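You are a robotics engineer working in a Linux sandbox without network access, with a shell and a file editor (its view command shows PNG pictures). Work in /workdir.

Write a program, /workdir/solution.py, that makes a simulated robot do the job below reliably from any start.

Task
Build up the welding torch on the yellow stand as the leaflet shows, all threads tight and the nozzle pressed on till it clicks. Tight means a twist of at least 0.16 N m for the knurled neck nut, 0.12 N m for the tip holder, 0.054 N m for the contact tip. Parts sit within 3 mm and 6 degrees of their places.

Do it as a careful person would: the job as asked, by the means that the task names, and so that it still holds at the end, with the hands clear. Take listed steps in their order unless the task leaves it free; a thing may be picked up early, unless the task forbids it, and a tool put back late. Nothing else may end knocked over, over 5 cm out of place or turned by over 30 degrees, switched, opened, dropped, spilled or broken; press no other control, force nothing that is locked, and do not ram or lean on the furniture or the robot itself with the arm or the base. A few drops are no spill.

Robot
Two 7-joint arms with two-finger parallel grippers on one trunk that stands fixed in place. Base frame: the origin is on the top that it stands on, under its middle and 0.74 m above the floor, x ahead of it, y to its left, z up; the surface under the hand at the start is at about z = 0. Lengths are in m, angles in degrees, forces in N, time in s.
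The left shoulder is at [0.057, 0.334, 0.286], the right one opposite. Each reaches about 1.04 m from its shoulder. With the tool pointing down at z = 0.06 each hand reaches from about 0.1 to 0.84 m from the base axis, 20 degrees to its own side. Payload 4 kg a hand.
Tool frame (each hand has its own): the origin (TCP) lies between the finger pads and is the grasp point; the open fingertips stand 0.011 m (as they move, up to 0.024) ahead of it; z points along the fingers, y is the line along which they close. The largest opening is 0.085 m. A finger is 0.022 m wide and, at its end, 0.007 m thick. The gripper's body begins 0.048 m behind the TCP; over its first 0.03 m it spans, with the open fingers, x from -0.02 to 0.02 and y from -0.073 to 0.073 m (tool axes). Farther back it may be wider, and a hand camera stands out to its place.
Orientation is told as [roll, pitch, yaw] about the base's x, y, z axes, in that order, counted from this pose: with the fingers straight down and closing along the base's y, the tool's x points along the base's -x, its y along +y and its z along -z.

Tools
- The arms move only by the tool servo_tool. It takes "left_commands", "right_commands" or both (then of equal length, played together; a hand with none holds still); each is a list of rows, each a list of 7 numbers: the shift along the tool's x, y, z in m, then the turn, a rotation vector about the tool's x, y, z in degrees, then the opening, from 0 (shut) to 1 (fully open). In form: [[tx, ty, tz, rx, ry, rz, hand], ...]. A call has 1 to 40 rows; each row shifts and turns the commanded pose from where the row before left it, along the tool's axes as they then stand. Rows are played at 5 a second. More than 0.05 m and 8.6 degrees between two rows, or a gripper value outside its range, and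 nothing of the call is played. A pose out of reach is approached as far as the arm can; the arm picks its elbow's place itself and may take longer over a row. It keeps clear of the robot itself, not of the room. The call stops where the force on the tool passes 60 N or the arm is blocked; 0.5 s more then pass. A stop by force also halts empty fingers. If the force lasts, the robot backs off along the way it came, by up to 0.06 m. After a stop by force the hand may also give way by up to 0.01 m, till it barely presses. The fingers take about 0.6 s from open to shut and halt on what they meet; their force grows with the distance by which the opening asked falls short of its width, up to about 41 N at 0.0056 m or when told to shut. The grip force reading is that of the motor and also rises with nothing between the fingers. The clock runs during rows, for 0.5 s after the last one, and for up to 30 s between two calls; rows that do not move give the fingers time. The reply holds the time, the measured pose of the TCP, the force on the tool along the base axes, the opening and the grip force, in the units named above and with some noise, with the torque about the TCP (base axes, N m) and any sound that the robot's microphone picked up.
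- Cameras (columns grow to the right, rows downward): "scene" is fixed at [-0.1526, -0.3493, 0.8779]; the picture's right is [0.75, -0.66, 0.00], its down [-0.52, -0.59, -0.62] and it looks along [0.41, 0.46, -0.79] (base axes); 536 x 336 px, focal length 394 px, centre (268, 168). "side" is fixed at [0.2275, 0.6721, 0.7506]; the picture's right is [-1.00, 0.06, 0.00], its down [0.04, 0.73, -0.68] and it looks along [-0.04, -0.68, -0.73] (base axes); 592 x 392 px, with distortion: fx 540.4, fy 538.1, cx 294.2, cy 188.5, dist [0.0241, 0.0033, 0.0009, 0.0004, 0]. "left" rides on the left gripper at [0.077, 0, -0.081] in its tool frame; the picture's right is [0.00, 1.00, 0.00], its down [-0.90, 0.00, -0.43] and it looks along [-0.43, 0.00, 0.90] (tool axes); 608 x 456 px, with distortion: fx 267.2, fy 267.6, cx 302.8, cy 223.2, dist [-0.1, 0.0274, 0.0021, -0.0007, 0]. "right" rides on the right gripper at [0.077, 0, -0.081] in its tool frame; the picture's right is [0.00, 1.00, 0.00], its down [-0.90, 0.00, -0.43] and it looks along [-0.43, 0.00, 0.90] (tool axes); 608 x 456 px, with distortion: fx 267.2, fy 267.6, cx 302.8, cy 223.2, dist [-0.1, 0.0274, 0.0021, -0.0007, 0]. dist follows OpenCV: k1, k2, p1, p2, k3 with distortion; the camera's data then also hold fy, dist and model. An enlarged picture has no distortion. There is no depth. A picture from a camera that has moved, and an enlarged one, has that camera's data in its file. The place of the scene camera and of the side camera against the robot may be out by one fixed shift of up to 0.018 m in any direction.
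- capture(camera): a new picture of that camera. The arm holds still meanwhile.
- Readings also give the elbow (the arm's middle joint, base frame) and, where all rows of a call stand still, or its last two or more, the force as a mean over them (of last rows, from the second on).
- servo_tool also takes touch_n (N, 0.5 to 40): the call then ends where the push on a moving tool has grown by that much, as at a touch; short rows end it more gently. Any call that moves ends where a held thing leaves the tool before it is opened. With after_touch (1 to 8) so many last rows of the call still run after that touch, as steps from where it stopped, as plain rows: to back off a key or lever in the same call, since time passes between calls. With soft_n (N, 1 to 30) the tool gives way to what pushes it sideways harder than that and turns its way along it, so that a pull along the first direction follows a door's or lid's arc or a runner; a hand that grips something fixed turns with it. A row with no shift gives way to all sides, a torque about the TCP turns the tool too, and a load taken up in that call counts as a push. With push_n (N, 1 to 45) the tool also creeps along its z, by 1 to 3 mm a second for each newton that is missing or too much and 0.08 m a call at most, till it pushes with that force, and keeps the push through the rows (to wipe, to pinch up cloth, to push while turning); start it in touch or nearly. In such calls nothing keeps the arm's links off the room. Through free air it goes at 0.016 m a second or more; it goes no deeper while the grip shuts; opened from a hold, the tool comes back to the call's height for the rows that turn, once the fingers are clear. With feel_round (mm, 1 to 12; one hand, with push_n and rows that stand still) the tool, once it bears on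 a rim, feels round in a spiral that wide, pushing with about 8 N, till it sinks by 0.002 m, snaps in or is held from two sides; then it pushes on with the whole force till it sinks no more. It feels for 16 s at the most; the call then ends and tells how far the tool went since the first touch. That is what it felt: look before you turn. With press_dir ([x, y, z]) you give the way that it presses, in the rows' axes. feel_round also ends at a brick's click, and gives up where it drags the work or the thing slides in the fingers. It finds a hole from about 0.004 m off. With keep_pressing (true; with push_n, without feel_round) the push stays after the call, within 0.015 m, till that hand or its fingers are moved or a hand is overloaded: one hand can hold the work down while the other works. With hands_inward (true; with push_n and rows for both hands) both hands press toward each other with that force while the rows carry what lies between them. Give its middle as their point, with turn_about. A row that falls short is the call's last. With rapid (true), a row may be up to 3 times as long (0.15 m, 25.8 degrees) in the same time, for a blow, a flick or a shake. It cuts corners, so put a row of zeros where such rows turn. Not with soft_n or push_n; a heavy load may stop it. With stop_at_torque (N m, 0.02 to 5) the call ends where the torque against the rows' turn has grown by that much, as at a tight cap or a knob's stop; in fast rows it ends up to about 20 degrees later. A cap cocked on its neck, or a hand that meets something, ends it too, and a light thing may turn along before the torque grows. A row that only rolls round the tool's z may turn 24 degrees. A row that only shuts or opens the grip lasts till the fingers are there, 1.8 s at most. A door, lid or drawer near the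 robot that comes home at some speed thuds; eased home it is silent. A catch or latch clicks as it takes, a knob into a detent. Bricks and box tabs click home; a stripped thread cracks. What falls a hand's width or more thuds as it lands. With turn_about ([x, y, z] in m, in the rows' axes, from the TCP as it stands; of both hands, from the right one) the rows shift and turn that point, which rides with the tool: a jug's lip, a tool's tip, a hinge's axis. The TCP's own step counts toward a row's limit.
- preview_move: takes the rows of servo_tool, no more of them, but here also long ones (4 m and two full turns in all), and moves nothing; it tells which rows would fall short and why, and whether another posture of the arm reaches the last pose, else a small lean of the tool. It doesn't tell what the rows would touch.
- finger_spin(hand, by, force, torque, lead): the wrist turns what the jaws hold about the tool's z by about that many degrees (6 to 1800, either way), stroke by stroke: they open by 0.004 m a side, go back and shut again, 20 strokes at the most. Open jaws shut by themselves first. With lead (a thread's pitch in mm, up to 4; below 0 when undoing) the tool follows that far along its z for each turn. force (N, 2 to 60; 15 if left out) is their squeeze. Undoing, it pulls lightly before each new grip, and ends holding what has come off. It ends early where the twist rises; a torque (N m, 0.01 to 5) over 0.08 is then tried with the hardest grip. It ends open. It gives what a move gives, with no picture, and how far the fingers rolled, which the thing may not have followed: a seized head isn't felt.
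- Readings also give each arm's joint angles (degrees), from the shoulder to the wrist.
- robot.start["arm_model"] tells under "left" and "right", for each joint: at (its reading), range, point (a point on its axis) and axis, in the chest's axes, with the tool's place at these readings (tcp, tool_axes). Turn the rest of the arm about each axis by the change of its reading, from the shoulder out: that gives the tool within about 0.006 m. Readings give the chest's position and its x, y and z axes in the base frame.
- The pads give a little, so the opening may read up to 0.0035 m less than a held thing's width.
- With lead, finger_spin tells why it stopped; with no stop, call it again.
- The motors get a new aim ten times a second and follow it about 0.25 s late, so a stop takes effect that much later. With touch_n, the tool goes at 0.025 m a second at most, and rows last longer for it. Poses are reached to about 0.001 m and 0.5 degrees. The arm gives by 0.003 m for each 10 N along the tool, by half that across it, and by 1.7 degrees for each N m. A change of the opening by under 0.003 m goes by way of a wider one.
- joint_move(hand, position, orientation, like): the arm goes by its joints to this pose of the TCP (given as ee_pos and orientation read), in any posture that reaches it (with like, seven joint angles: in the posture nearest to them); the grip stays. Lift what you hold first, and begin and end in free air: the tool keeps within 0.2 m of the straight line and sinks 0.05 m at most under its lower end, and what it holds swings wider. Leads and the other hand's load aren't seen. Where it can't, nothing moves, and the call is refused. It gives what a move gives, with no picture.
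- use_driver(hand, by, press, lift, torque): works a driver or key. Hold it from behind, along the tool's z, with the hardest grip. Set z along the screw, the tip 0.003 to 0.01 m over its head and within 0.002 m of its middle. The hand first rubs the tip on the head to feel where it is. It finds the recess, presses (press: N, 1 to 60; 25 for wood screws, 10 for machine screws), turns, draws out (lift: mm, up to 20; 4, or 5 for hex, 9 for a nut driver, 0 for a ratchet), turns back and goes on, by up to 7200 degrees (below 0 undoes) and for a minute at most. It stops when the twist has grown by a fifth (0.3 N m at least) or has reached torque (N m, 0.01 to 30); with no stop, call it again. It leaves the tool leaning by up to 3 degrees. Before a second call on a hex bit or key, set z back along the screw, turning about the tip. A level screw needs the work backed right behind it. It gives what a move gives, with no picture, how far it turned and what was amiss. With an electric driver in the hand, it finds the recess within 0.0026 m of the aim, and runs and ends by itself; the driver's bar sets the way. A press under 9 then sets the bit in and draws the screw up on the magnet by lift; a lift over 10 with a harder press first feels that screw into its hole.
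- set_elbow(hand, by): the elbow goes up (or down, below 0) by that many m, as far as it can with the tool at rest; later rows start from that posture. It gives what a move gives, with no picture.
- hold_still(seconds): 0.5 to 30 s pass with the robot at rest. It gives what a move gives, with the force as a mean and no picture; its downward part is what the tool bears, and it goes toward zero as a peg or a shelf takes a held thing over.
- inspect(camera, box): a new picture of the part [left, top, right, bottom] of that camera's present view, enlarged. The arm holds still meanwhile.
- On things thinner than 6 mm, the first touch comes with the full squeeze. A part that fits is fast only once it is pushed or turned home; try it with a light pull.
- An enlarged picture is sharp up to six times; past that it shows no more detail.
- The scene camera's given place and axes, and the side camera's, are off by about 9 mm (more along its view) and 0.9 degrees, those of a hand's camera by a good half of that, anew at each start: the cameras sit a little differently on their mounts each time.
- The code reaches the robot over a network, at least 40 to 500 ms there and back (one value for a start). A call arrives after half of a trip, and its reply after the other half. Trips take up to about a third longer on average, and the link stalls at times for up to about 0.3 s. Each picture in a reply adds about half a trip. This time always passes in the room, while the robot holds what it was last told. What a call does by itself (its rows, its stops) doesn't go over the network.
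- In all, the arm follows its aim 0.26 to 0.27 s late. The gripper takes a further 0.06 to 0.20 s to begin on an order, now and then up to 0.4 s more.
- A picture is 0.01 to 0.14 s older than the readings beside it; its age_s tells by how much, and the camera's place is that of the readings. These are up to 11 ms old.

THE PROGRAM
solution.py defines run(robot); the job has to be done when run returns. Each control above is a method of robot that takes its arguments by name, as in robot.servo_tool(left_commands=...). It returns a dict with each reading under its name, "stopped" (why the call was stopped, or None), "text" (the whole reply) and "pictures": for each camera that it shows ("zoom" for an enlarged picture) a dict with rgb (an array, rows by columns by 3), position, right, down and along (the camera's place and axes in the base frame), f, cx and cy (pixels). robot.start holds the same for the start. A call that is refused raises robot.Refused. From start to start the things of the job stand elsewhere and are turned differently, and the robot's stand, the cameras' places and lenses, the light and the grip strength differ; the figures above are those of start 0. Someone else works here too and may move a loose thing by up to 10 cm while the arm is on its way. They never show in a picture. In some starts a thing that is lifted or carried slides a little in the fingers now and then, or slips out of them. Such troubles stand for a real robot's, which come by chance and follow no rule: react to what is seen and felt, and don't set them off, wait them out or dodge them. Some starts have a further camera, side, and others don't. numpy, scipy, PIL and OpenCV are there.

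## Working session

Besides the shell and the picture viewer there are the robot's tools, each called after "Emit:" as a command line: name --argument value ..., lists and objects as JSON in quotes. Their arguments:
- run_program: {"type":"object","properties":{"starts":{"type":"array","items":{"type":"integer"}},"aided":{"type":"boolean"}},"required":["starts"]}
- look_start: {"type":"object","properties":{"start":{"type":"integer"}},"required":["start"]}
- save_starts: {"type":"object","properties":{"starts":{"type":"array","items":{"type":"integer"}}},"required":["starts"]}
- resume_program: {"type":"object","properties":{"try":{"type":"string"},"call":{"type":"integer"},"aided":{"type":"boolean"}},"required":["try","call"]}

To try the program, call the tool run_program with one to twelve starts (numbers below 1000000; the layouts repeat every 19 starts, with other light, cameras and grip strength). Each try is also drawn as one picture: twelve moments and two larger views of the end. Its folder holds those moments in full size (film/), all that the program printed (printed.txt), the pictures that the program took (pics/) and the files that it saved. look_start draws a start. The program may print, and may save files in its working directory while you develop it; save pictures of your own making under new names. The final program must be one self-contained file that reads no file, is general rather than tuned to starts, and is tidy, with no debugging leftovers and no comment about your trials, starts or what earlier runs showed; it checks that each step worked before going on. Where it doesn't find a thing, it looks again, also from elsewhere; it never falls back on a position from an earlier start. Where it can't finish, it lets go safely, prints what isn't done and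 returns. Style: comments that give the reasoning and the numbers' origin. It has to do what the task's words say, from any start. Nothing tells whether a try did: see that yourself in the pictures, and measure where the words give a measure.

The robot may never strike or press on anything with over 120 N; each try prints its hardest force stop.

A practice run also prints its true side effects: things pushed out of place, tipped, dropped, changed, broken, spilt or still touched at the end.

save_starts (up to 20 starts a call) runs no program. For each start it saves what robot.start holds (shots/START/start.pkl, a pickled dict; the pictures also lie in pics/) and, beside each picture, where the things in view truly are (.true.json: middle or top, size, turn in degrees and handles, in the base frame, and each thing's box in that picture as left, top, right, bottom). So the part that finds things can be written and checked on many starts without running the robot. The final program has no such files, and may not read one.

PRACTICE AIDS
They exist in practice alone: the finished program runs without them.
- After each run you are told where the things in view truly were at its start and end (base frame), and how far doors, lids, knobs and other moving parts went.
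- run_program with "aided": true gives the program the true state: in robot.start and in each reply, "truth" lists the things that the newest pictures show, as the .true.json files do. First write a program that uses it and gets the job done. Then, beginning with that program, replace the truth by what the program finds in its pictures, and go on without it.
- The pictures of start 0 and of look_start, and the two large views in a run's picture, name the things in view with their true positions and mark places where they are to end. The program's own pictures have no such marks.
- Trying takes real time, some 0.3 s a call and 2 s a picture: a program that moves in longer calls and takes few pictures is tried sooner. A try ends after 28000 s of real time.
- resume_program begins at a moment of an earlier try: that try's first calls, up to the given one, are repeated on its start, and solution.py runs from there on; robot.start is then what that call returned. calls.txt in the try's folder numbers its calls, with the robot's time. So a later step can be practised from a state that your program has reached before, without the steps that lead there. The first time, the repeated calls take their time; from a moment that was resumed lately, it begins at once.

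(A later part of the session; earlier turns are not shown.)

```bash
cd /workdir/dev; cat src/80_job*
```

```text
# ---------------------------------------------------------------- the job

ATTEMPTS = 6        # for each part
ALOFT = 0.38        # a move by the joints may sink 0.05 m, and the leaflet is 0.265 m high
# The fits forgive about 1 mm, so a part that catches is tried again at offsets that far apart.
PECKS = [np.vstack([[0, 0, 0], ring(1.0, 0, 6)]) * MM,
         np.vstack([[0, 0, 0], ring(0.9, 0, 5), ring(1.8, 0, 10)]) * MM]


@dataclass
class Place:
    """Where a part can be put."""

    poses: list     # those that it may have there
    lift: float     # from how far above it comes straight down
    slack: float    # how far short of it the part may be let go


class Job:
    def __init__(self, robot):
        self.robot = robot
        self.arms = [Arm(robot, "left"), Arm(robot, "right")]
        self.bench = Bench(robot, self.arms)
        self.undone = list(self.bench.parts)
        # The arms and tool axes with which the present part was last tried, and went wrong.
        self.tried, self.shunned = [], []

    def build(self):
        self.survey()
        for part in self.bench.parts:
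            self.mount(part)
            self.undone.remove(part)
            print(f"The {part.name} is on.")

    # ------------------------------------------------------------ getting about

    def rooms(self):
        return [Room(arm, self.bench) for arm in self.arms]

    def draw_in(self, arm, posture):
        if arm.tool.p[2] < ALOFT - 0.01:
            route = Room(arm, self.bench).route(forward(arm.shoulder, posture)[1])
            arm.follow(itertools.takewhile(lambda tool: tool.p[2] < ALOFT + BRISK, route))
        if not arm.is_in(posture):
            arm.assume(posture)
        if arm.opening < WIDEST and not arm.load:   # open fingers hide the least from the camera
            arm.set_fingers(WIDEST)

    def park(self, but=None):
        for arm in self.arms:
            if arm is not but:
                self.draw_in(arm, arm.aside)

    def overlook(self):
        """Whole pictures from all cameras, with the arms at their lookouts."""
        for arm in sorted(self.arms, key=lambda arm: arm.is_in(arm.aside)):
            self.draw_in(arm, arm.lookout)
        return [self.bench.overlook(camera) for camera in self.bench.cameras]

    def travel(self, arm, tool):
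        if arm.is_at(tool, 0.02, 20):
            arm.go([tool], WARY)
            return
        self.park(but=arm)
        arm.mind_elbow()
        arm.go(Room(arm, self.bench).route(tool))

    # ------------------------------------------------------------ looking

    def survey(self):
        bench = self.bench
        for arm in self.arms:
            inward = unit((arm.shoulder - arm.tool.p) * (1, 1, 0))
            arm.follow([arm.tool.moved((UP + inward) * max(0.0, ALOFT - arm.tool.p[2]))])
        for azimuth in (8, 25):
            for arm in self.arms:
                arm.lookout[0] = azimuth * arm.side
            views = self.overlook()
            if bench.find(bench.leaflet, views) and bench.find(bench.stand, views):
                break
        else:
            raise Trouble("the stand and the leaflet are not both to be seen")
        for thing in (bench.stand, bench.leaflet):
            thing.pose = thing.pose.upright(0)
        # Only its side pipe tells the stand's back, which is toward the leaflet, from its front.
        if bench.stand.pose.inv()(bench.leaflet.middle)[1] < 0:
            bench.stand.pose = bench.stand.pose.turned("z", 180)
        for arm in self.arms:
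            outward = np.r_[-60 * arm.side, DRAWN_IN, 0]
            if Room(arm, bench).is_free(arm.lookout, outward, ON_THE_WAY):
                arm.aside = outward
        self.calibrate()
        views = self.overlook()
        bench.refind(bench.leaflet, views)
        # Large things come first, so that no piece of one is taken for a small one.
        loose = sorted([bench.block, *bench.parts], key=lambda thing: -np.ptp(thing.shape.box, 0).prod())
        for thing in loose:
            bench.find(thing, views)
        for thing in loose:
            if not thing.pose:
                self.search(thing, bench.stand.pose.p)

    def calibrate(self):
        """Fits the stand's place and the cameras' mounts to pictures from all round it."""
        bench, stand = self.bench, self.bench.stand

        def sightings(camera):
            if view := bench.look(camera, stand, stand.middle, 0.015):
                guess = sweep(view, stand, [stand.pose], lattice(0.06, stand.grain))[0]
                found = fit([view], stand, fit([view], stand, guess, SEEMINGLY).pose, SEEMINGLY)
                if found.merit > BORNE_OUT:
                    return found.seen
            return []

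        seen = sightings(self.arms[0].camera) + sightings(self.arms[1].camera)
        for arm in self.arms:
            room = Room(arm, bench)
            tools = [room.viewpoint(stand.middle, distance, bearing, slant) for distance, bearing, slant
                     in ((0.24, 0, 20), (0.28, 90, 45), (0.24, 180, 20), (0.28, 270, 45))]
            for tool in sorted(filter(None, tools), key=lambda tool: room.posture(tool)[5]):
                self.travel(arm, tool)
                seen += sightings(arm.camera)
            self.park()
        if len(seen) < 4:
            raise Trouble("the stand does not show well from close by")
        stand.pose, miss = reconcile(seen, stand.pose, ON_THE_GROUND)
        if miss > MM:
            raise Trouble("the pictures of the stand do not agree")
        for camera in bench.fixed:
            if seen := sightings(camera):
                reconcile(seen, stand.pose, np.zeros(6))
        bench.cameras = [camera for camera in bench.cameras if camera.calibrated]

    def search(self, thing, lost_at):
        """Looks for the thing from ever more places, beginning near where it was lost."""
        bench = self.bench
        for views in self.prospects(lost_at):
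            if thing is not bench.block and len(views) > 1:
                bench.refind(bench.block, views)
            if bench.find(thing, views):
                return True
            # On the stand or the block, a part is masked out with them.
            for cover, view in itertools.product((bench.stand, bench.block), views[:2]):
                if (isinstance(thing, Part) and cover.pose and view.camera in bench.watchers(cover, cover.pose)
                        and bench.spot(view.camera, thing, cover.pose(UP * 0.02), 0.08)):
                    return True
        return False

    def prospects(self, near):
        """Whole pictures: from the lookouts, then from all over the bench."""
        bench = self.bench
        yield self.overlook()
        points = [point for point in near * (1, 1, 0) + lattice(0.9, 0.3) if bench.inland(point) > 0]
        for point in sorted(points, key=lambda point: norm(point - near)):
            for arm in self.arms:
                tool = Room(arm, bench).viewpoint(point, 0.45, heading(arm.shoulder - point), 10)
                if tool:
                    self.travel(arm, tool)
                    yield [bench.overlook(arm.camera)]

    def look_round(self, arm, part):
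        """Measures the part's neighbours, then the part; tells if that was seen in its place."""
        bench = self.bench
        for thing in (bench.block, *self.undone):
            if (thing.pose and thing is not part and thing.solid.distance(part.middle) < 0.1
                    and arm.camera in bench.watchers(thing, thing.pose)
                    and not bench.spot(arm.camera, thing, thing.middle, NEAR)):
                bench.refind(thing, [bench.overlook(arm.camera)])
        return bench.spot(arm.camera, part, part.middle, NEAR)

    def look_again(self, part):
        """Finds the part anew, first from above its place; tells if it was still about there."""
        middle = part.middle
        for arm in sorted(self.arms, key=lambda arm: arm.is_in(arm.aside)):
            if tool := Room(arm, self.bench).viewpoint(middle, 0.28, heading(arm.shoulder - middle), 10):
                self.travel(arm, tool)
                if self.look_round(arm, part) or self.bench.refind(part, [self.bench.overlook(arm.camera)]):
                    break
        else:
            if not self.search(part, middle):
                raise Trouble("it is nowhere to be seen")
        return norm(part.middle - middle) < NEAR

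    # ------------------------------------------------------------ taking and putting

    def mount(self, part):
        """Brings the part to the torch and makes it fast; after a mishap it begins again."""
        self.shunned, lost_at, mishap = [], self.bench.stand.pose.p, False
        for _ in range(ATTEMPTS):
            try:
                if mishap:
                    self.let_go()
                    self.find_on_torch(part)
                    mishap = False
                if not (part.pose or self.search(part, lost_at)):
                    break
                if not self.is_on(part):
                    self.move(part)
                if self.is_on(part):
                    self.fasten(part)
                    return
            except Trouble as trouble:
                print(f"The {part.name}: {trouble}.")
                self.tried, self.shunned, mishap = [], self.shunned + self.tried, True
                lost_at = min((arm.tool.p for arm in self.arms), key=lambda p: p[2])
        raise Trouble(f"the {part.name} " + ("will not go on" if part.pose else "is nowhere to be seen"))

    def torch_place(self, part):
        top = max(thing.solid.high[2] for thing in self.bench.torch() if thing is not part)
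        poses = [self.bench.on_torch(part.rest).turned("z", yaw)
                 for yaw in range(0, 360, 180 if part.keyed else 15)]
        return Place(poses, top - part.rest + 0.028, min(2.5 * MM, (part.rim - part.rest) / 2))

    def bench_place(self, part, tilt):
        """Free spots in easy reach, where the part can stand or lie while the grip is changed."""
        solids = self.bench.solids(but=part)

        def freedom(point):
            room = min(self.bench.inland(point), *(solid.distance(point + UP * 0.005) for solid in solids))
            return min(room, 0.12) - 0.1 * norm(point - (0.45, 0, 0))

        spots = sorted(lattice(0.35, 0.07) + (0.45, 0, 0), key=freedom)[-3:]
        rests = tipped(part.shape, tilt)[::2]
        return Place([rest.moved(spot) for spot in spots for rest in rests], clearance(part), 0.01)

    def is_on(self, part):
        return (part in self.bench.torch() and slope(part.pose.axis) < 6
                and part.seat - 0.003 < part.pose.p[2] < part.rest + 0.003)

    def find_on_torch(self, part):
        """A part that left the fingers over the torch may well have stayed on it."""
        was_there = part in self.bench.torch()
        if was_there or not part.pose:
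            pose = part.pose if was_there else self.bench.on_torch(part.rest)
            part.pose = self.bench.measure_on_torch(part, pose)
            if not part.pose:
                self.park()
                part.pose = self.bench.measure_on_torch(part, pose)

    def move(self, part):
        """Takes the part to the torch or, if no grip allows that, to where one will."""
        torch = self.torch_place(part)
        places = [torch, self.bench_place(part, 0), self.bench_place(part, part.tilts[0])]
        arm, tool, opening, place = self.approach(part, places)
        self.take(arm, part, tool, opening)
        if place is torch:
            self.set_on(arm, part, torch)
        else:
            self.set_down(arm, part, [place])

    def approach(self, part, places):
        """Brings a hand over the part, for a grip that suits the first possible of the places."""
        sure = part in self.bench.torch()
        for _ in range(5):
            rooms = self.rooms()
            for place in places:
                if choice := plan_pick(rooms, part, place, self.shunned):
                    break
            if not choice and sure:
                raise Trouble("no hand can get at it")
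            if choice:
                arm, tool, opening = choice
                self.tried, grip = [(arm, tool.R)], part.pose.inv() @ tool
                self.travel(arm, tool.moved(UP * clearance(part)))
                # A last look from there, since somebody may have moved it meanwhile.
                if part not in self.bench.torch() and self.look_round(arm, part):
                    if tool := self.same_grip(arm, part, grip, opening):
                        return arm, tool, opening, place
                    continue
                if sure:
                    return arm, tool, opening, place
            sure = self.look_again(part)
        raise Trouble("it does not stay where it was seen")

    def same_grip(self, arm, part, grip, opening):
        """The tool's pose for that grip, if the hand is still over it and has a free way down."""
        alike = range(0, 360, 180 if part.keyed else 60 if part.flats else 1)
        tool = max((part.pose.turned("z", roll) @ grip for roll in alike),
                   key=lambda each: np.sum(each.R * arm.tool.R))
        if arm.is_at(tool.moved(UP * clearance(part)), 0.02, 30):
            return cheapest([Room(arm, self.bench).visit(tool, opening, clearance(part))])[1]
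        return None

    def take(self, arm, part, tool, opening):
        arm.go([tool.moved(UP * clearance(part)), tool.moved(UP * 3 * MM)], WARY, opening, touch_n=4)
        arm.go([tool], FEELING, touch_n=4)
        arm.set_fingers(0)
        if abs(arm.width - part.width) > 3.5 * MM:
            raise Trouble(f"the fingers closed to {arm.width / MM:.0f} mm, which is not its width")
        # Closing has laid it along the pads, midway between them.
        held = arm.tool.inv() @ part.pose
        R = rotation(np.cross(held.axis, unit(held.axis * (1, 0, 1)))) @ held.R
        arm.load = Solid(part.shape, Pose(held(part.waist) * (1, 0, 1) - R @ part.waist, R))
        lift = self.torch_place(part).lift if part in self.bench.torch() else clearance(part)
        part.pose = None
        arm.rise(lift)

    def carry(self, arm, part, place):
        """Carries the part to above the place; gives the pose that it will have there, or None."""
        room, grip = Room(arm, self.bench), arm.load.pose.inv()
        roll = 0 if part.keyed else 90 - heading(grip.R[:, 1])
        for short in (0, place.slack):
            tools = [(pose.turned("z", roll) @ grip).moved(UP * short) for pose in place.poses]
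            tool = cheapest(room.visit(tool, part.width + GAPE, place.lift) for tool in tools)[1]
            if tool:
                self.travel(arm, tool.moved(UP * place.lift))
                return (tool @ arm.load.pose).moved(-UP * short)
        return None

    def aim(self, arm, part, place):
        """Carries the part there and measures it in the fingers, in which it may have slid."""
        if not self.carry(arm, part, place):
            return None
        self.bench.measure_held(arm, part)
        return self.carry(arm, part, place)

    def release(self, arm, part, lift):
        part.pose, arm.load = arm.tool @ arm.load.pose, None
        arm.set_fingers(part.width + GAPE)
        arm.rise(lift)

    def set_down(self, arm, part, places):
        for place in places:
            if goal := self.aim(arm, part, place):
                tool = goal @ arm.load.pose.inv()
                if not arm.follow([tool.moved(UP * place.slack)], WARY, touch_n=4):
                    arm.follow([tool.moved(-UP * 3 * MM)], FEELING, touch_n=2.5)
                self.release(arm, part, place.lift)
                return
        raise Trouble(f"there is no place to set the {part.name} down")

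    def set_on(self, arm, part, torch):
        for pecks in PECKS:
            goal = self.aim(arm, part, torch)
            if not goal:
                raise Trouble("it has slid too far in the fingers")
            start = arm.tool.p[2]
            if self.feel_down(arm, part, goal, torch.slack, pecks):
                self.release(arm, part, torch.lift)
                self.find_on_torch(part)
                if not self.is_on(part):
                    raise Trouble("it did not stay in its place")
                return
            arm.rise(start - arm.tool.p[2])
        raise Trouble("it catches on its way down")

    @staticmethod
    def feel_down(arm, part, goal, slack, pecks):
        """Lowers the part by touch; where it catches, it is lifted and tried a little aside."""
        def tool_for(shift, foot):
            return goal.moved(shift + UP * (foot - goal.p[2])) @ arm.load.pose.inv()

        foot, shifts = part.rim + 3 * MM, list(pecks)
        if arm.follow([tool_for(0, foot + 5 * MM)], WARY, touch_n=3):
            return False
        while shifts:
            shift, caught = shifts.pop(0), foot
            above = tool_for(shift, caught + 2.5 * MM)
            arm.follow([arm.tool.moved(UP * (above.p[2] - arm.tool.p[2])), above], FEELING)
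            arm.follow([tool_for(shift, part.rest - 2 * MM)], FEELING, touch_n=2.5)
            foot = arm.tool(arm.load.pose.p)[2]
            if foot < part.rest + slack:
                return True
            if foot < caught - 5 * MM:   # past one narrow place, and caught at the next
                shifts = list(shift + pecks[1:])
        return False

    def let_go(self):
        """Gets the hands empty and clear, wherever a mishap has left them."""
        part = self.undone[0]
        for arm in self.arms:
            if not arm.load and arm.opening == 0:
                arm.set_fingers(max(arm.width, part.width) + GAPE)
            if arm.tool.p[2] < 0.3:
                arm.rise(min(Room(arm, self.bench).headroom(arm.tool), 0.3 - arm.tool.p[2]))
            if arm.load:
                tilts = (0, *part.tilts, slope((arm.tool @ arm.load.pose).axis))
                self.set_down(arm, part, [self.bench_place(part, tilt) for tilt in tilts])

    # ------------------------------------------------------------ making fast

    def fasten(self, part):
        """Screws or presses the part home, and checks in pictures that it has got there."""
        if part.pitch or part.snaps:
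            part.pose = Pose(self.bench.stand.pose.p, part.pose.R).upright(min(part.pose.p[2], part.rest))
            if part.pitch:
                self.screw(part)
            else:
                self.press(part)
            self.find_on_torch(part)
        if not self.is_on(part) or abs(part.pose.p[2] - part.seat) > 2 * MM:
            raise Trouble("it is not down on its seat")

    def screw(self, part):
        """Turns the part clockwise, stroke by stroke, till it resists twice in the same place."""
        lift = self.torch_place(part).lift + part.shape.high[2]
        choice = plan_strokes(self.rooms(), part, lift)
        if not choice:
            raise Trouble("no hand has room to turn it")
        arm, first, arc = choice
        axis, gape = Pose(part.pose.p), part.width + GAPE
        thread = (part.pose.p[2] - part.seat) / part.pitch * 360
        turned = along = stops = 0

        def tools(angles, advance):
            """The tool's poses at those angles along the arc; advance 1 follows the thread."""
            sunk = np.minimum(turned + advance * (angles - along), thread) * part.pitch / 360
            return [axis.moved(-UP * depth).turned("z", -a) @ axis.inv() @ first
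                    for a, depth in zip(angles, sunk)]

        self.travel(arm, first.moved(UP * lift))
        arm.go([first.moved(UP * 3 * MM)], WARY, opening=gape, touch_n=4)
        while stops < 2:
            if turned > (part.rest - part.seat) / part.pitch * 360 + 1000:
                raise Trouble("it turns without coming tight")
            back = along if arc - along > 30 else along % 60 * part.flats
            arm.go(tools(np.r_[np.arange(along, back, -8), back], 0))
            along = back
            arm.mind_elbow()
            arm.go(tools(np.array([along]), 0))
            # The seat is hard and a stop comes late, so the last half turn is done slowly.
            slow_from = np.clip(along + thread - 180 - turned, along, along if stops else arc)
            angles = np.r_[np.arange(along, slow_from, 8), np.arange(slow_from, arc, 2.5), arc]
            # A fifth more than the task asks covers the friction of the free thread.
            stopped = arm.follow(tools(angles, 1), opening=0, stop_at_torque=1.2 * part.torque)
            if abs(arm.width - part.width) > 3.5 * MM:
                raise Trouble("it is no longer between the fingers")
            gain = (heading(first.R[:, 1]) - heading(arm.tool.R[:, 1]) - along + 20) % 360 - 20
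            turned, along = turned + gain, along + gain
            stops = stopped * (stops + 1 if gain < 20 else 1)
            arm.set_fingers(gape)
        part.pose = Pose(self.bench.on_torch(part.seat).p, part.pose.R).turned("z", -along)
        arm.go(tools(np.r_[np.arange(along, 0, -8), 0], 0))
        arm.rise(lift)

    def press(self, part):
        """Presses on the part's rim with the fingertips; it clicks home at about 11 N."""
        opening, lift = 0.01, 0.03
        top = part.pose.moved(UP * (part.shape.high[2] + fingertips(opening) + 0.006))

        def trial(room, yaw):
            tool = yield from room.visit(top.turned("z", yaw) @ Pose(R=FINGERS_DOWN), opening, lift)
            return room.arm, tool

        choice = cheapest(trial(room, yaw) for room in self.rooms() for yaw in range(0, 360, 15))[1]
        if not choice:
            raise Trouble("no hand has room to press it")
        arm, tool = choice
        self.travel(arm, tool.moved(UP * lift))
        arm.go([tool], WARY, opening=opening, touch_n=4)
        arm.follow([tool.moved(-UP * 0.028)], FEELING, touch_n=18)
        clicked = arm.heard
        arm.rise(lift + 0.02)
        arm.set_fingers(WIDEST)
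        if not clicked and part.pose.p[2] > part.seat + 1.5 * MM:
            raise Trouble("it did not click")


def run(robot):
    job = Job(robot)
    try:
        job.build()
        print("The torch is built up.")
    except (Trouble, robot.Refused) as trouble:
        print(f"Giving up: {trouble}. Not done:", ", ".join(part.name for part in job.undone))
    if job.bench.stand.pose:   # till that is found, the arms stay drawn in
        try:
            if job.undone:
                job.let_go()
            job.park()
        except (Trouble, robot.Refused) as trouble:
            print(f"The hands are not clear: {trouble}.")
```

```bash
cd /workdir/dev; cat src/00* src/10* src/20*
```

```text
"""Builds up the welding torch on the yellow stand.

The leaflet's order is: neck, knurled nut, insulator, tip holder, gas diffuser, contact tip,
nozzle. Every thing is found by its colour and measured by laying the edges of its model on
enlarged pictures; the hand cameras are first calibrated on the stand. Arm, grip and path are
chosen with a model of the robot and of all that stands round it. Each part is measured again
in the fingers, set on by touch, screwed or pressed home, and checked in a picture.

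Lengths are in m, and in mm where they describe a shape; angles are in degrees.
"""

import heapq
import itertools
import math
from dataclasses import dataclass
from functools import cache, cached_property

import cv2
import numpy as np
from numpy.linalg import norm
from scipy.optimize import least_squares
from scipy.spatial import ConvexHull
from scipy.spatial.transform import Rotation


class Trouble(Exception):
    """Something did not go as it should; the message says what."""




# ---------------------------------------------------------------- geometry

MM = 0.001
UP = np.array([0.0, 0.0, 1.0])
FINGERS_DOWN = np.diag([-1.0, 1.0, -1.0])   # tool axes at orientation [0, 0, 0]


def unit(v):
    return v / np.maximum(norm(v, axis=-1, keepdims=True), 1e-12)


def turn(axis, degrees):
    """Rotation matrix about "x", "y" or "z"."""
    return rotation([math.radians(degrees) * (axis == name) for name in "xyz"])


def rotation(rotvec):
    return cv2.Rodrigues(np.asarray(rotvec, float))[0]


def rotvec(matrix):
    return Rotation.from_matrix(matrix).as_rotvec()


def slope(v):
    """The angle between a direction and the z axis."""
    return math.degrees(math.atan2(math.hypot(v[0], v[1]), v[2]))


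def heading(v):
    return math.degrees(math.atan2(v[1], v[0]))


def wrap(degrees, period=360):
    return (degrees + period / 2) % period - period / 2


class Pose:
    """A place p and axes R; called on points, it takes them to the outer frame."""

    def __init__(self, p=(0, 0, 0), R=np.eye(3)):
        self.p, self.R = np.array(p, float), np.array(R, float)

    def __call__(self, points):
        return np.asarray(points) @ self.R.T + self.p

    def __matmul__(self, other):
        return Pose(self(other.p), self.R @ other.R)

    @property
    def axis(self):
        return self.R[:, 2]

    def inv(self):
        return Pose(-self.p @ self.R, self.R.T)

    def moved(self, shift):
        return Pose(self.p + shift, self.R)

    def turned(self, axis, degrees):
        """Turned about an axis of its own."""
        return Pose(self.p, self.R @ turn(axis, degrees))

    def upright(self, height):
        """Set straight, at that height."""
        return Pose((*self.p[:2], height)).turned("z", heading(self.R[:, 0]))

    def nudged(self, step):
        """Shifted by step[:3] (mm) and turned by step[3:] (degrees), in its own axes."""
        return self @ Pose(step[:3] * MM, rotation(np.radians(step[3:])))

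    def toward(self, other, share):
        """That share of the straight way to the other pose."""
        way = self.inv() @ other
        return self @ Pose(way.p * share, rotation(rotvec(way.R) * share))


def ring(radius, z, sides=36):
    a = np.arange(sides) * 2 * np.pi / sides
    return np.c_[radius * np.sin(a), radius * np.cos(a), np.full(sides, z)]


def lathe(*profile, sides=36):
    """Corners of a turned body, from (radius, height) pairs."""
    return np.vstack([ring(r, z, sides) for r, z in profile])


def oblong(half_x, half_y, z):
    return np.array([[half_x, half_y, z], [-half_x, half_y, z],
                     [-half_x, -half_y, z], [half_x, -half_y, z]], float)


def slab(half_x, half_y, bottom, top, bevel=0):
    return np.vstack([oblong(half_x, half_y, bottom), oblong(half_x, half_y, top - bevel),
                      oblong(half_x - bevel, half_y - bevel, top)])


def prism(half_x, *outline):
    """Corners of a body with this (y, z) outline, drawn out along x."""
    return np.array([(x, y, z) for y, z in outline for x in (-half_x, half_x)], float)


def lattice(span, step, first=(1, 0, 0), second=(0, 1, 0)):
    """Offsets that cover a disc in the plane of two directions."""
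    n = int(span / step)
    a, b = np.mgrid[-n:n + 1, -n:n + 1].reshape(2, -1) * step
    near = np.hypot(a, b) <= span
    return np.outer(a[near], first) + np.outer(b[near], second)


class Shape:
    """A union of convex bodies (corners in mm), and the rims of holes in their flat ends.

    One description serves for outlines, for edge fitting and for clearances. Between the two
    heights of chrome it mirrors its surroundings, and shows no outline.
    """

    def __init__(self, bodies, rims=(), spacing=1.0, chrome=(0, 0)):
        self.bodies = [np.asarray(b, float) * MM for b in bodies]
        self.corners = np.vstack(self.bodies)
        self.low, self.high = self.corners.min(axis=0), self.corners.max(axis=0)
        self.box = np.array(list(itertools.product(*zip(self.low, self.high))))
        self.middle = (self.low + self.high) / 2
        self.radius = norm(self.corners - self.middle, axis=1).max()
        self.planes, edges = [], []
        for body in self.bodies:
            hull = ConvexHull(body)
            self.planes.append(np.unique(hull.equations.round(7), axis=0))
            normals = hull.equations[:, :3]
            for face, neighbours in enumerate(hull.neighbors):
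                for corner, other in enumerate(neighbours):
                    if other > face and normals[face] @ normals[other] < 0.9999:
                        a, b = body[np.delete(hull.simplices[face], corner)]
                        edges.append((a, b - a, normals[face], normals[other]))
        for rim in rims:
            rim = rim * MM
            face = UP if rim[0, 2] > 0 else -UP
            edges += [(a, b - a, face, face) for a, b in zip(rim, np.roll(rim, 1, axis=0))]
        # Points along the edges, each with its edge's direction and the two faces' normals.
        counts = [max(1, round(norm(edge[1]) / (spacing * MM))) for edge in edges]
        starts, spans, self.first, self.second = np.repeat(edges, counts, axis=0).swapaxes(0, 1)
        shares = np.concatenate([(np.arange(n) + 0.5) / n for n in counts])
        self.points, self.tangents = starts + spans * shares[:, None], unit(spans)
        bend = np.sum(self.first * self.second, axis=1)
        self.sharp = (bend < np.cos(np.radians(31))) | (bend > 0.9999)   # creases and rims
        self.matt = (self.points[:, 2] <= chrome[0] * MM) | (self.points[:, 2] >= chrome[1] * MM)
        # A thinned set of them is enough to feel for clearance.
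        cells = np.unique(np.round(self.points / (4 * MM)), axis=0, return_index=True)[1]
        self.probes = np.vstack([self.corners, self.points[cells]])

    def hides(self, points, eye):
        """Which of the points the shape hides from the eye (all in its own frame)."""
        hidden = np.zeros(len(points), bool)
        rays = eye - points
        for planes in self.planes:
            # 0.05 mm of slack keeps a body from hiding its own surface.
            height = points @ planes[:, :3].T + planes[:, 3] + 0.05 * MM
            rate = rays @ planes[:, :3].T + 1e-15
            cut = -height / rate
            enter = np.where(rate < 0, cut, 0).max(axis=1)
            leave = np.where(rate > 0, cut, 1).min(axis=1)
            hidden |= np.maximum(enter, 0) < np.minimum(leave, 1)
        return hidden

    def edges(self, eye):
        """Points and tangents of the outline and the creases that show from the eye."""
        rays = eye - self.points
        first = np.sum(rays * self.first, axis=1) > 0
        second = np.sum(rays * self.second, axis=1) > 0
        chosen = np.flatnonzero(((first != second) | (self.sharp & first)) & self.matt)
        chosen = chosen[~self.hides(self.points[chosen], eye)]
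        return self.points[chosen], self.tangents[chosen]

    def distance(self, points):
        """Distance of points from the shape; never too large, and negative inside."""
        return np.min([(points @ p[:, :3].T + p[:, 3]).max(axis=-1) for p in self.planes], axis=0)


class Solid:
    """A shape at a place."""

    def __init__(self, shape, pose=Pose()):
        self.shape, self.pose, self.back = shape, pose, pose.inv()
        box = pose(shape.box)
        self.low, self.high = box.min(axis=0), box.max(axis=0)

    def distance(self, points):
        return self.shape.distance(self.back(points))

    def gap(self, other, enough):
        """The gap between two solids, where it is less than enough."""
        if max((self.low - other.high).max(), (other.low - self.high).max()) > enough:
            return enough
        for a, b in ((self, other), (other, self)):
            points = (b.back @ a.pose)(a.shape.probes)
            near = np.all((points > b.shape.low - enough) & (points < b.shape.high + enough), axis=1)
            if near.any():
                enough = min(enough, b.shape.distance(points[near]).min())
        return enough


# ---------------------------------------------------------------- the things on the bench
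# Their sizes were measured by fitting these models to enlarged pictures.

def colour(brightness=(0, 9), greenness=(-9, 9), warmth=(-9, 9)):
    """Bounds on log brightness, log(green^2 / (red blue)) and log(red / blue)."""
    return np.array([brightness, greenness, warmth], float).T


GREEN = colour((3.6, 5.4), (0.14, 0.42), (-0.3, 0.4))
YELLOW = colour((3.9, 9), (0.55, 9), (0.9, 9))
BRASS = colour((3.3, 9), (0.38, 9), (0.55, 9))
COPPER = colour((3.2, 9), (-0.35, 0.45), (0.6, 9))
RED = colour((3.2, 9), (-9, -0.4), (0.45, 9))
WHITE = colour((4.9, 9), (-0.12, 0.13), (-0.2, 0.45))
BLACK = colour((0, 4.3), (-0.2, 0.13), (-0.3, 0.3))


def standing(period=1, step=1):
    """Upright poses, at the turns that look different."""
    return [Pose().turned("z", yaw) for yaw in range(0, period, step)]


def tipped(shape, tilt, period=360):
    """Poses that rest on the ground at this tilt, with the middle over the origin."""
    R = turn("y", tilt)
    rest = Pose([-(R @ shape.middle)[0], 0, -(shape.corners @ R[2]).min()], R)
    return [yaw @ rest for yaw in standing(period, 10 if shape.radius < 0.03 else 5)]


@dataclass(eq=False)
class Thing:
    name: str
    shape: Shape
    colour: np.ndarray
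    rests: list                 # the poses in which it is most likely to stand
    grain: float                # the step of the search for it
    pose: Pose = None           # where it is, if that is known
    keyed: bool = False         # it is round but for a small plug, which fits at two turns only

    @property
    def solid(self):
        return Solid(self.shape, self.pose)

    @property
    def middle(self):
        return self.pose(self.shape.middle)


@dataclass(eq=False, kw_only=True)
class Part(Thing):
    """A part of the torch. Its heights on the torch are those of its foot over the bench."""

    tilts: tuple                # the other tilts at which it can come to rest
    band: tuple                 # the stretch of its length that the pads may hold
    width: float                # its thickness there
    rim: float                  # the height at which it meets the first narrow fit
    rest: float                 # the height at which it stays on by itself
    seat: float                 # the height at which it is home
    pitch: float = 0.0          # of its thread
    torque: float = 0.0         # what the task calls tight
    flats: bool = False         # the band is a hexagon, with flats across its x axis
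    snaps: bool = False
    grain: float = 1.2 * MM

    @property
    def waist(self):
        return UP * np.mean(self.band)

    @cached_property
    def falls(self):
        return [tipped(self.shape, tilt, 360 if tilt < 180 else 60 if self.flats else 1)
                for tilt in self.tilts]


WALL_SHAPE = Shape([slab(1500, 100, 0, 1500) + (0, 100, 0)], spacing=1000)


def make_stand():
    """Plate, block, black body, threaded socket, side pipe and bolts."""
    def level(body, x, z):
        return body[:, [0, 2, 1]] + (x, 0, z)

    bodies = [slab(60, 45, 0, 9.6), slab(30, 26, 9.6, 45.3),
              lathe((19, 45.3), (19, 77.5), (15.5, 80.6)),
              lathe((11.7, 80.6), (11.7, 96.2), (11.3, 97)),
              level(lathe((8.6, 26), (8.6, 51.5)), 0, 27)]
    bodies += [lathe((5.8, 9.6), (5.8, 13.5), sides=6) + at for at in oblong(48, 33, 0)]
    bodies += [level(lathe((4.6, -26), (4.6, -29.5), sides=6), x, 17) for x in (-21, 21)]
    return Thing("stand", Shape(bodies, [oblong(6.6, 4.6, 97)], 2), YELLOW, standing(360, 6), 4 * MM)


def make_block():
    """The nylon block in which the neck waits."""
    return Thing("nylon block", Shape([slab(60, 30, 0, 24)], spacing=2), WHITE,
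                 standing(180, 6), 4 * MM)


def make_leaflet():
    """A sloping board on a flat foot; its y axis points away from the reader."""
    bodies = [prism(210, (-92, 0), (-92, 2.5), (59, 265), (62, 263)),
              prism(210, (-92, 0), (-92, 2.5), (96, 2.5), (96, 0))]
    return Thing("leaflet", Shape(bodies, spacing=8), WHITE, standing(360, 5), 10 * MM)


def make_parts():
    """The parts, in the leaflet's order."""
    neck = Shape([slab(6.35, 4.35, -14, 0, bevel=0.9) * (1, 1, -1), lathe((11, 14), (11, 18)), lathe((8.5, 18), (8.5, 89)),
                  lathe((5.5, 89), (5.5, 102)), lathe((3.9, 102), (3.9, 109), (3, 110))],
                 chrome=(18.1, 88.9))
    nut = Shape([lathe((18.7, 0), (18.7, 14)), lathe((16.6, 14), (16.6, 18.3), (15.8, 19))],
                [ring(9.7, 19), ring(12.3, 0)])
    insulator = Shape([lathe((13.5, 0), (13.5, 2.5)), lathe((10.5, 2.5), (10.5, 13.2), (9.8, 14))],
                      [ring(6.5, 14), ring(6.5, 0)])
    holder = Shape([lathe((9.2, 0), (9.2, 11.7), sides=6), lathe((6, 11.7), (6, 27.3), (5.3, 28))],
                   [ring(3.4, 28), ring(4.4, 0)])
    diffuser = Shape([lathe((9.5, 0), (9.5, 13.3), (8.9, 14))], [ring(6.9, 14), ring(6.9, 0)])
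    tip = Shape([lathe((2.9, 0), (2.9, 6)), lathe((5, 6), (5, 25), (3.5, 31.4), (2.8, 32))])
    nozzle = Shape([lathe((13.3, 0), (13.3, 45), (10.2, 67))], [ring(8.1, 67), ring(10.8, 0)])
    return [
        Part("torch neck", neck, BRASS, standing(), tilts=(92,), band=(0.022, 0.087), width=0.017,
             rim=0.097, rest=0.083, seat=0.083, keyed=True, grain=2 * MM),
        Part("knurled neck nut", nut, BLACK, standing(), tilts=(90, 180), band=(0.002, 0.014),
             width=0.037, rim=0.158, rest=0.0925, seat=0.088, pitch=0.0015, torque=0.16),
        Part("insulator", insulator, RED, standing(), tilts=(106, 180), band=(0.004, 0.013),
             width=0.021, rim=0.193, rest=0.172, seat=0.172),
        Part("tip holder", holder, BRASS, standing(60, 15), tilts=(90, 180), band=(0.002, 0.012),
             width=0.017, rim=0.193, rest=0.191, seat=0.186, pitch=0.00125, torque=0.12, flats=True),
        Part("gas diffuser", diffuser, WHITE, standing(), tilts=(90,), band=(0.002, 0.013),
             width=0.019, rim=0.214, rest=0.198, seat=0.198),
        Part("contact tip", tip, COPPER, standing(), tilts=(90,), band=(0.008, 0.025),
             width=0.010, rim=0.214, rest=0.212, seat=0.208, pitch=0.001, torque=0.054),
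        Part("gas nozzle", nozzle, COPPER, standing(), tilts=(90, 180), band=(0.004, 0.045),
             width=0.026, rim=0.212, rest=0.181, seat=0.175, snaps=True, grain=2 * MM),
    ]
```

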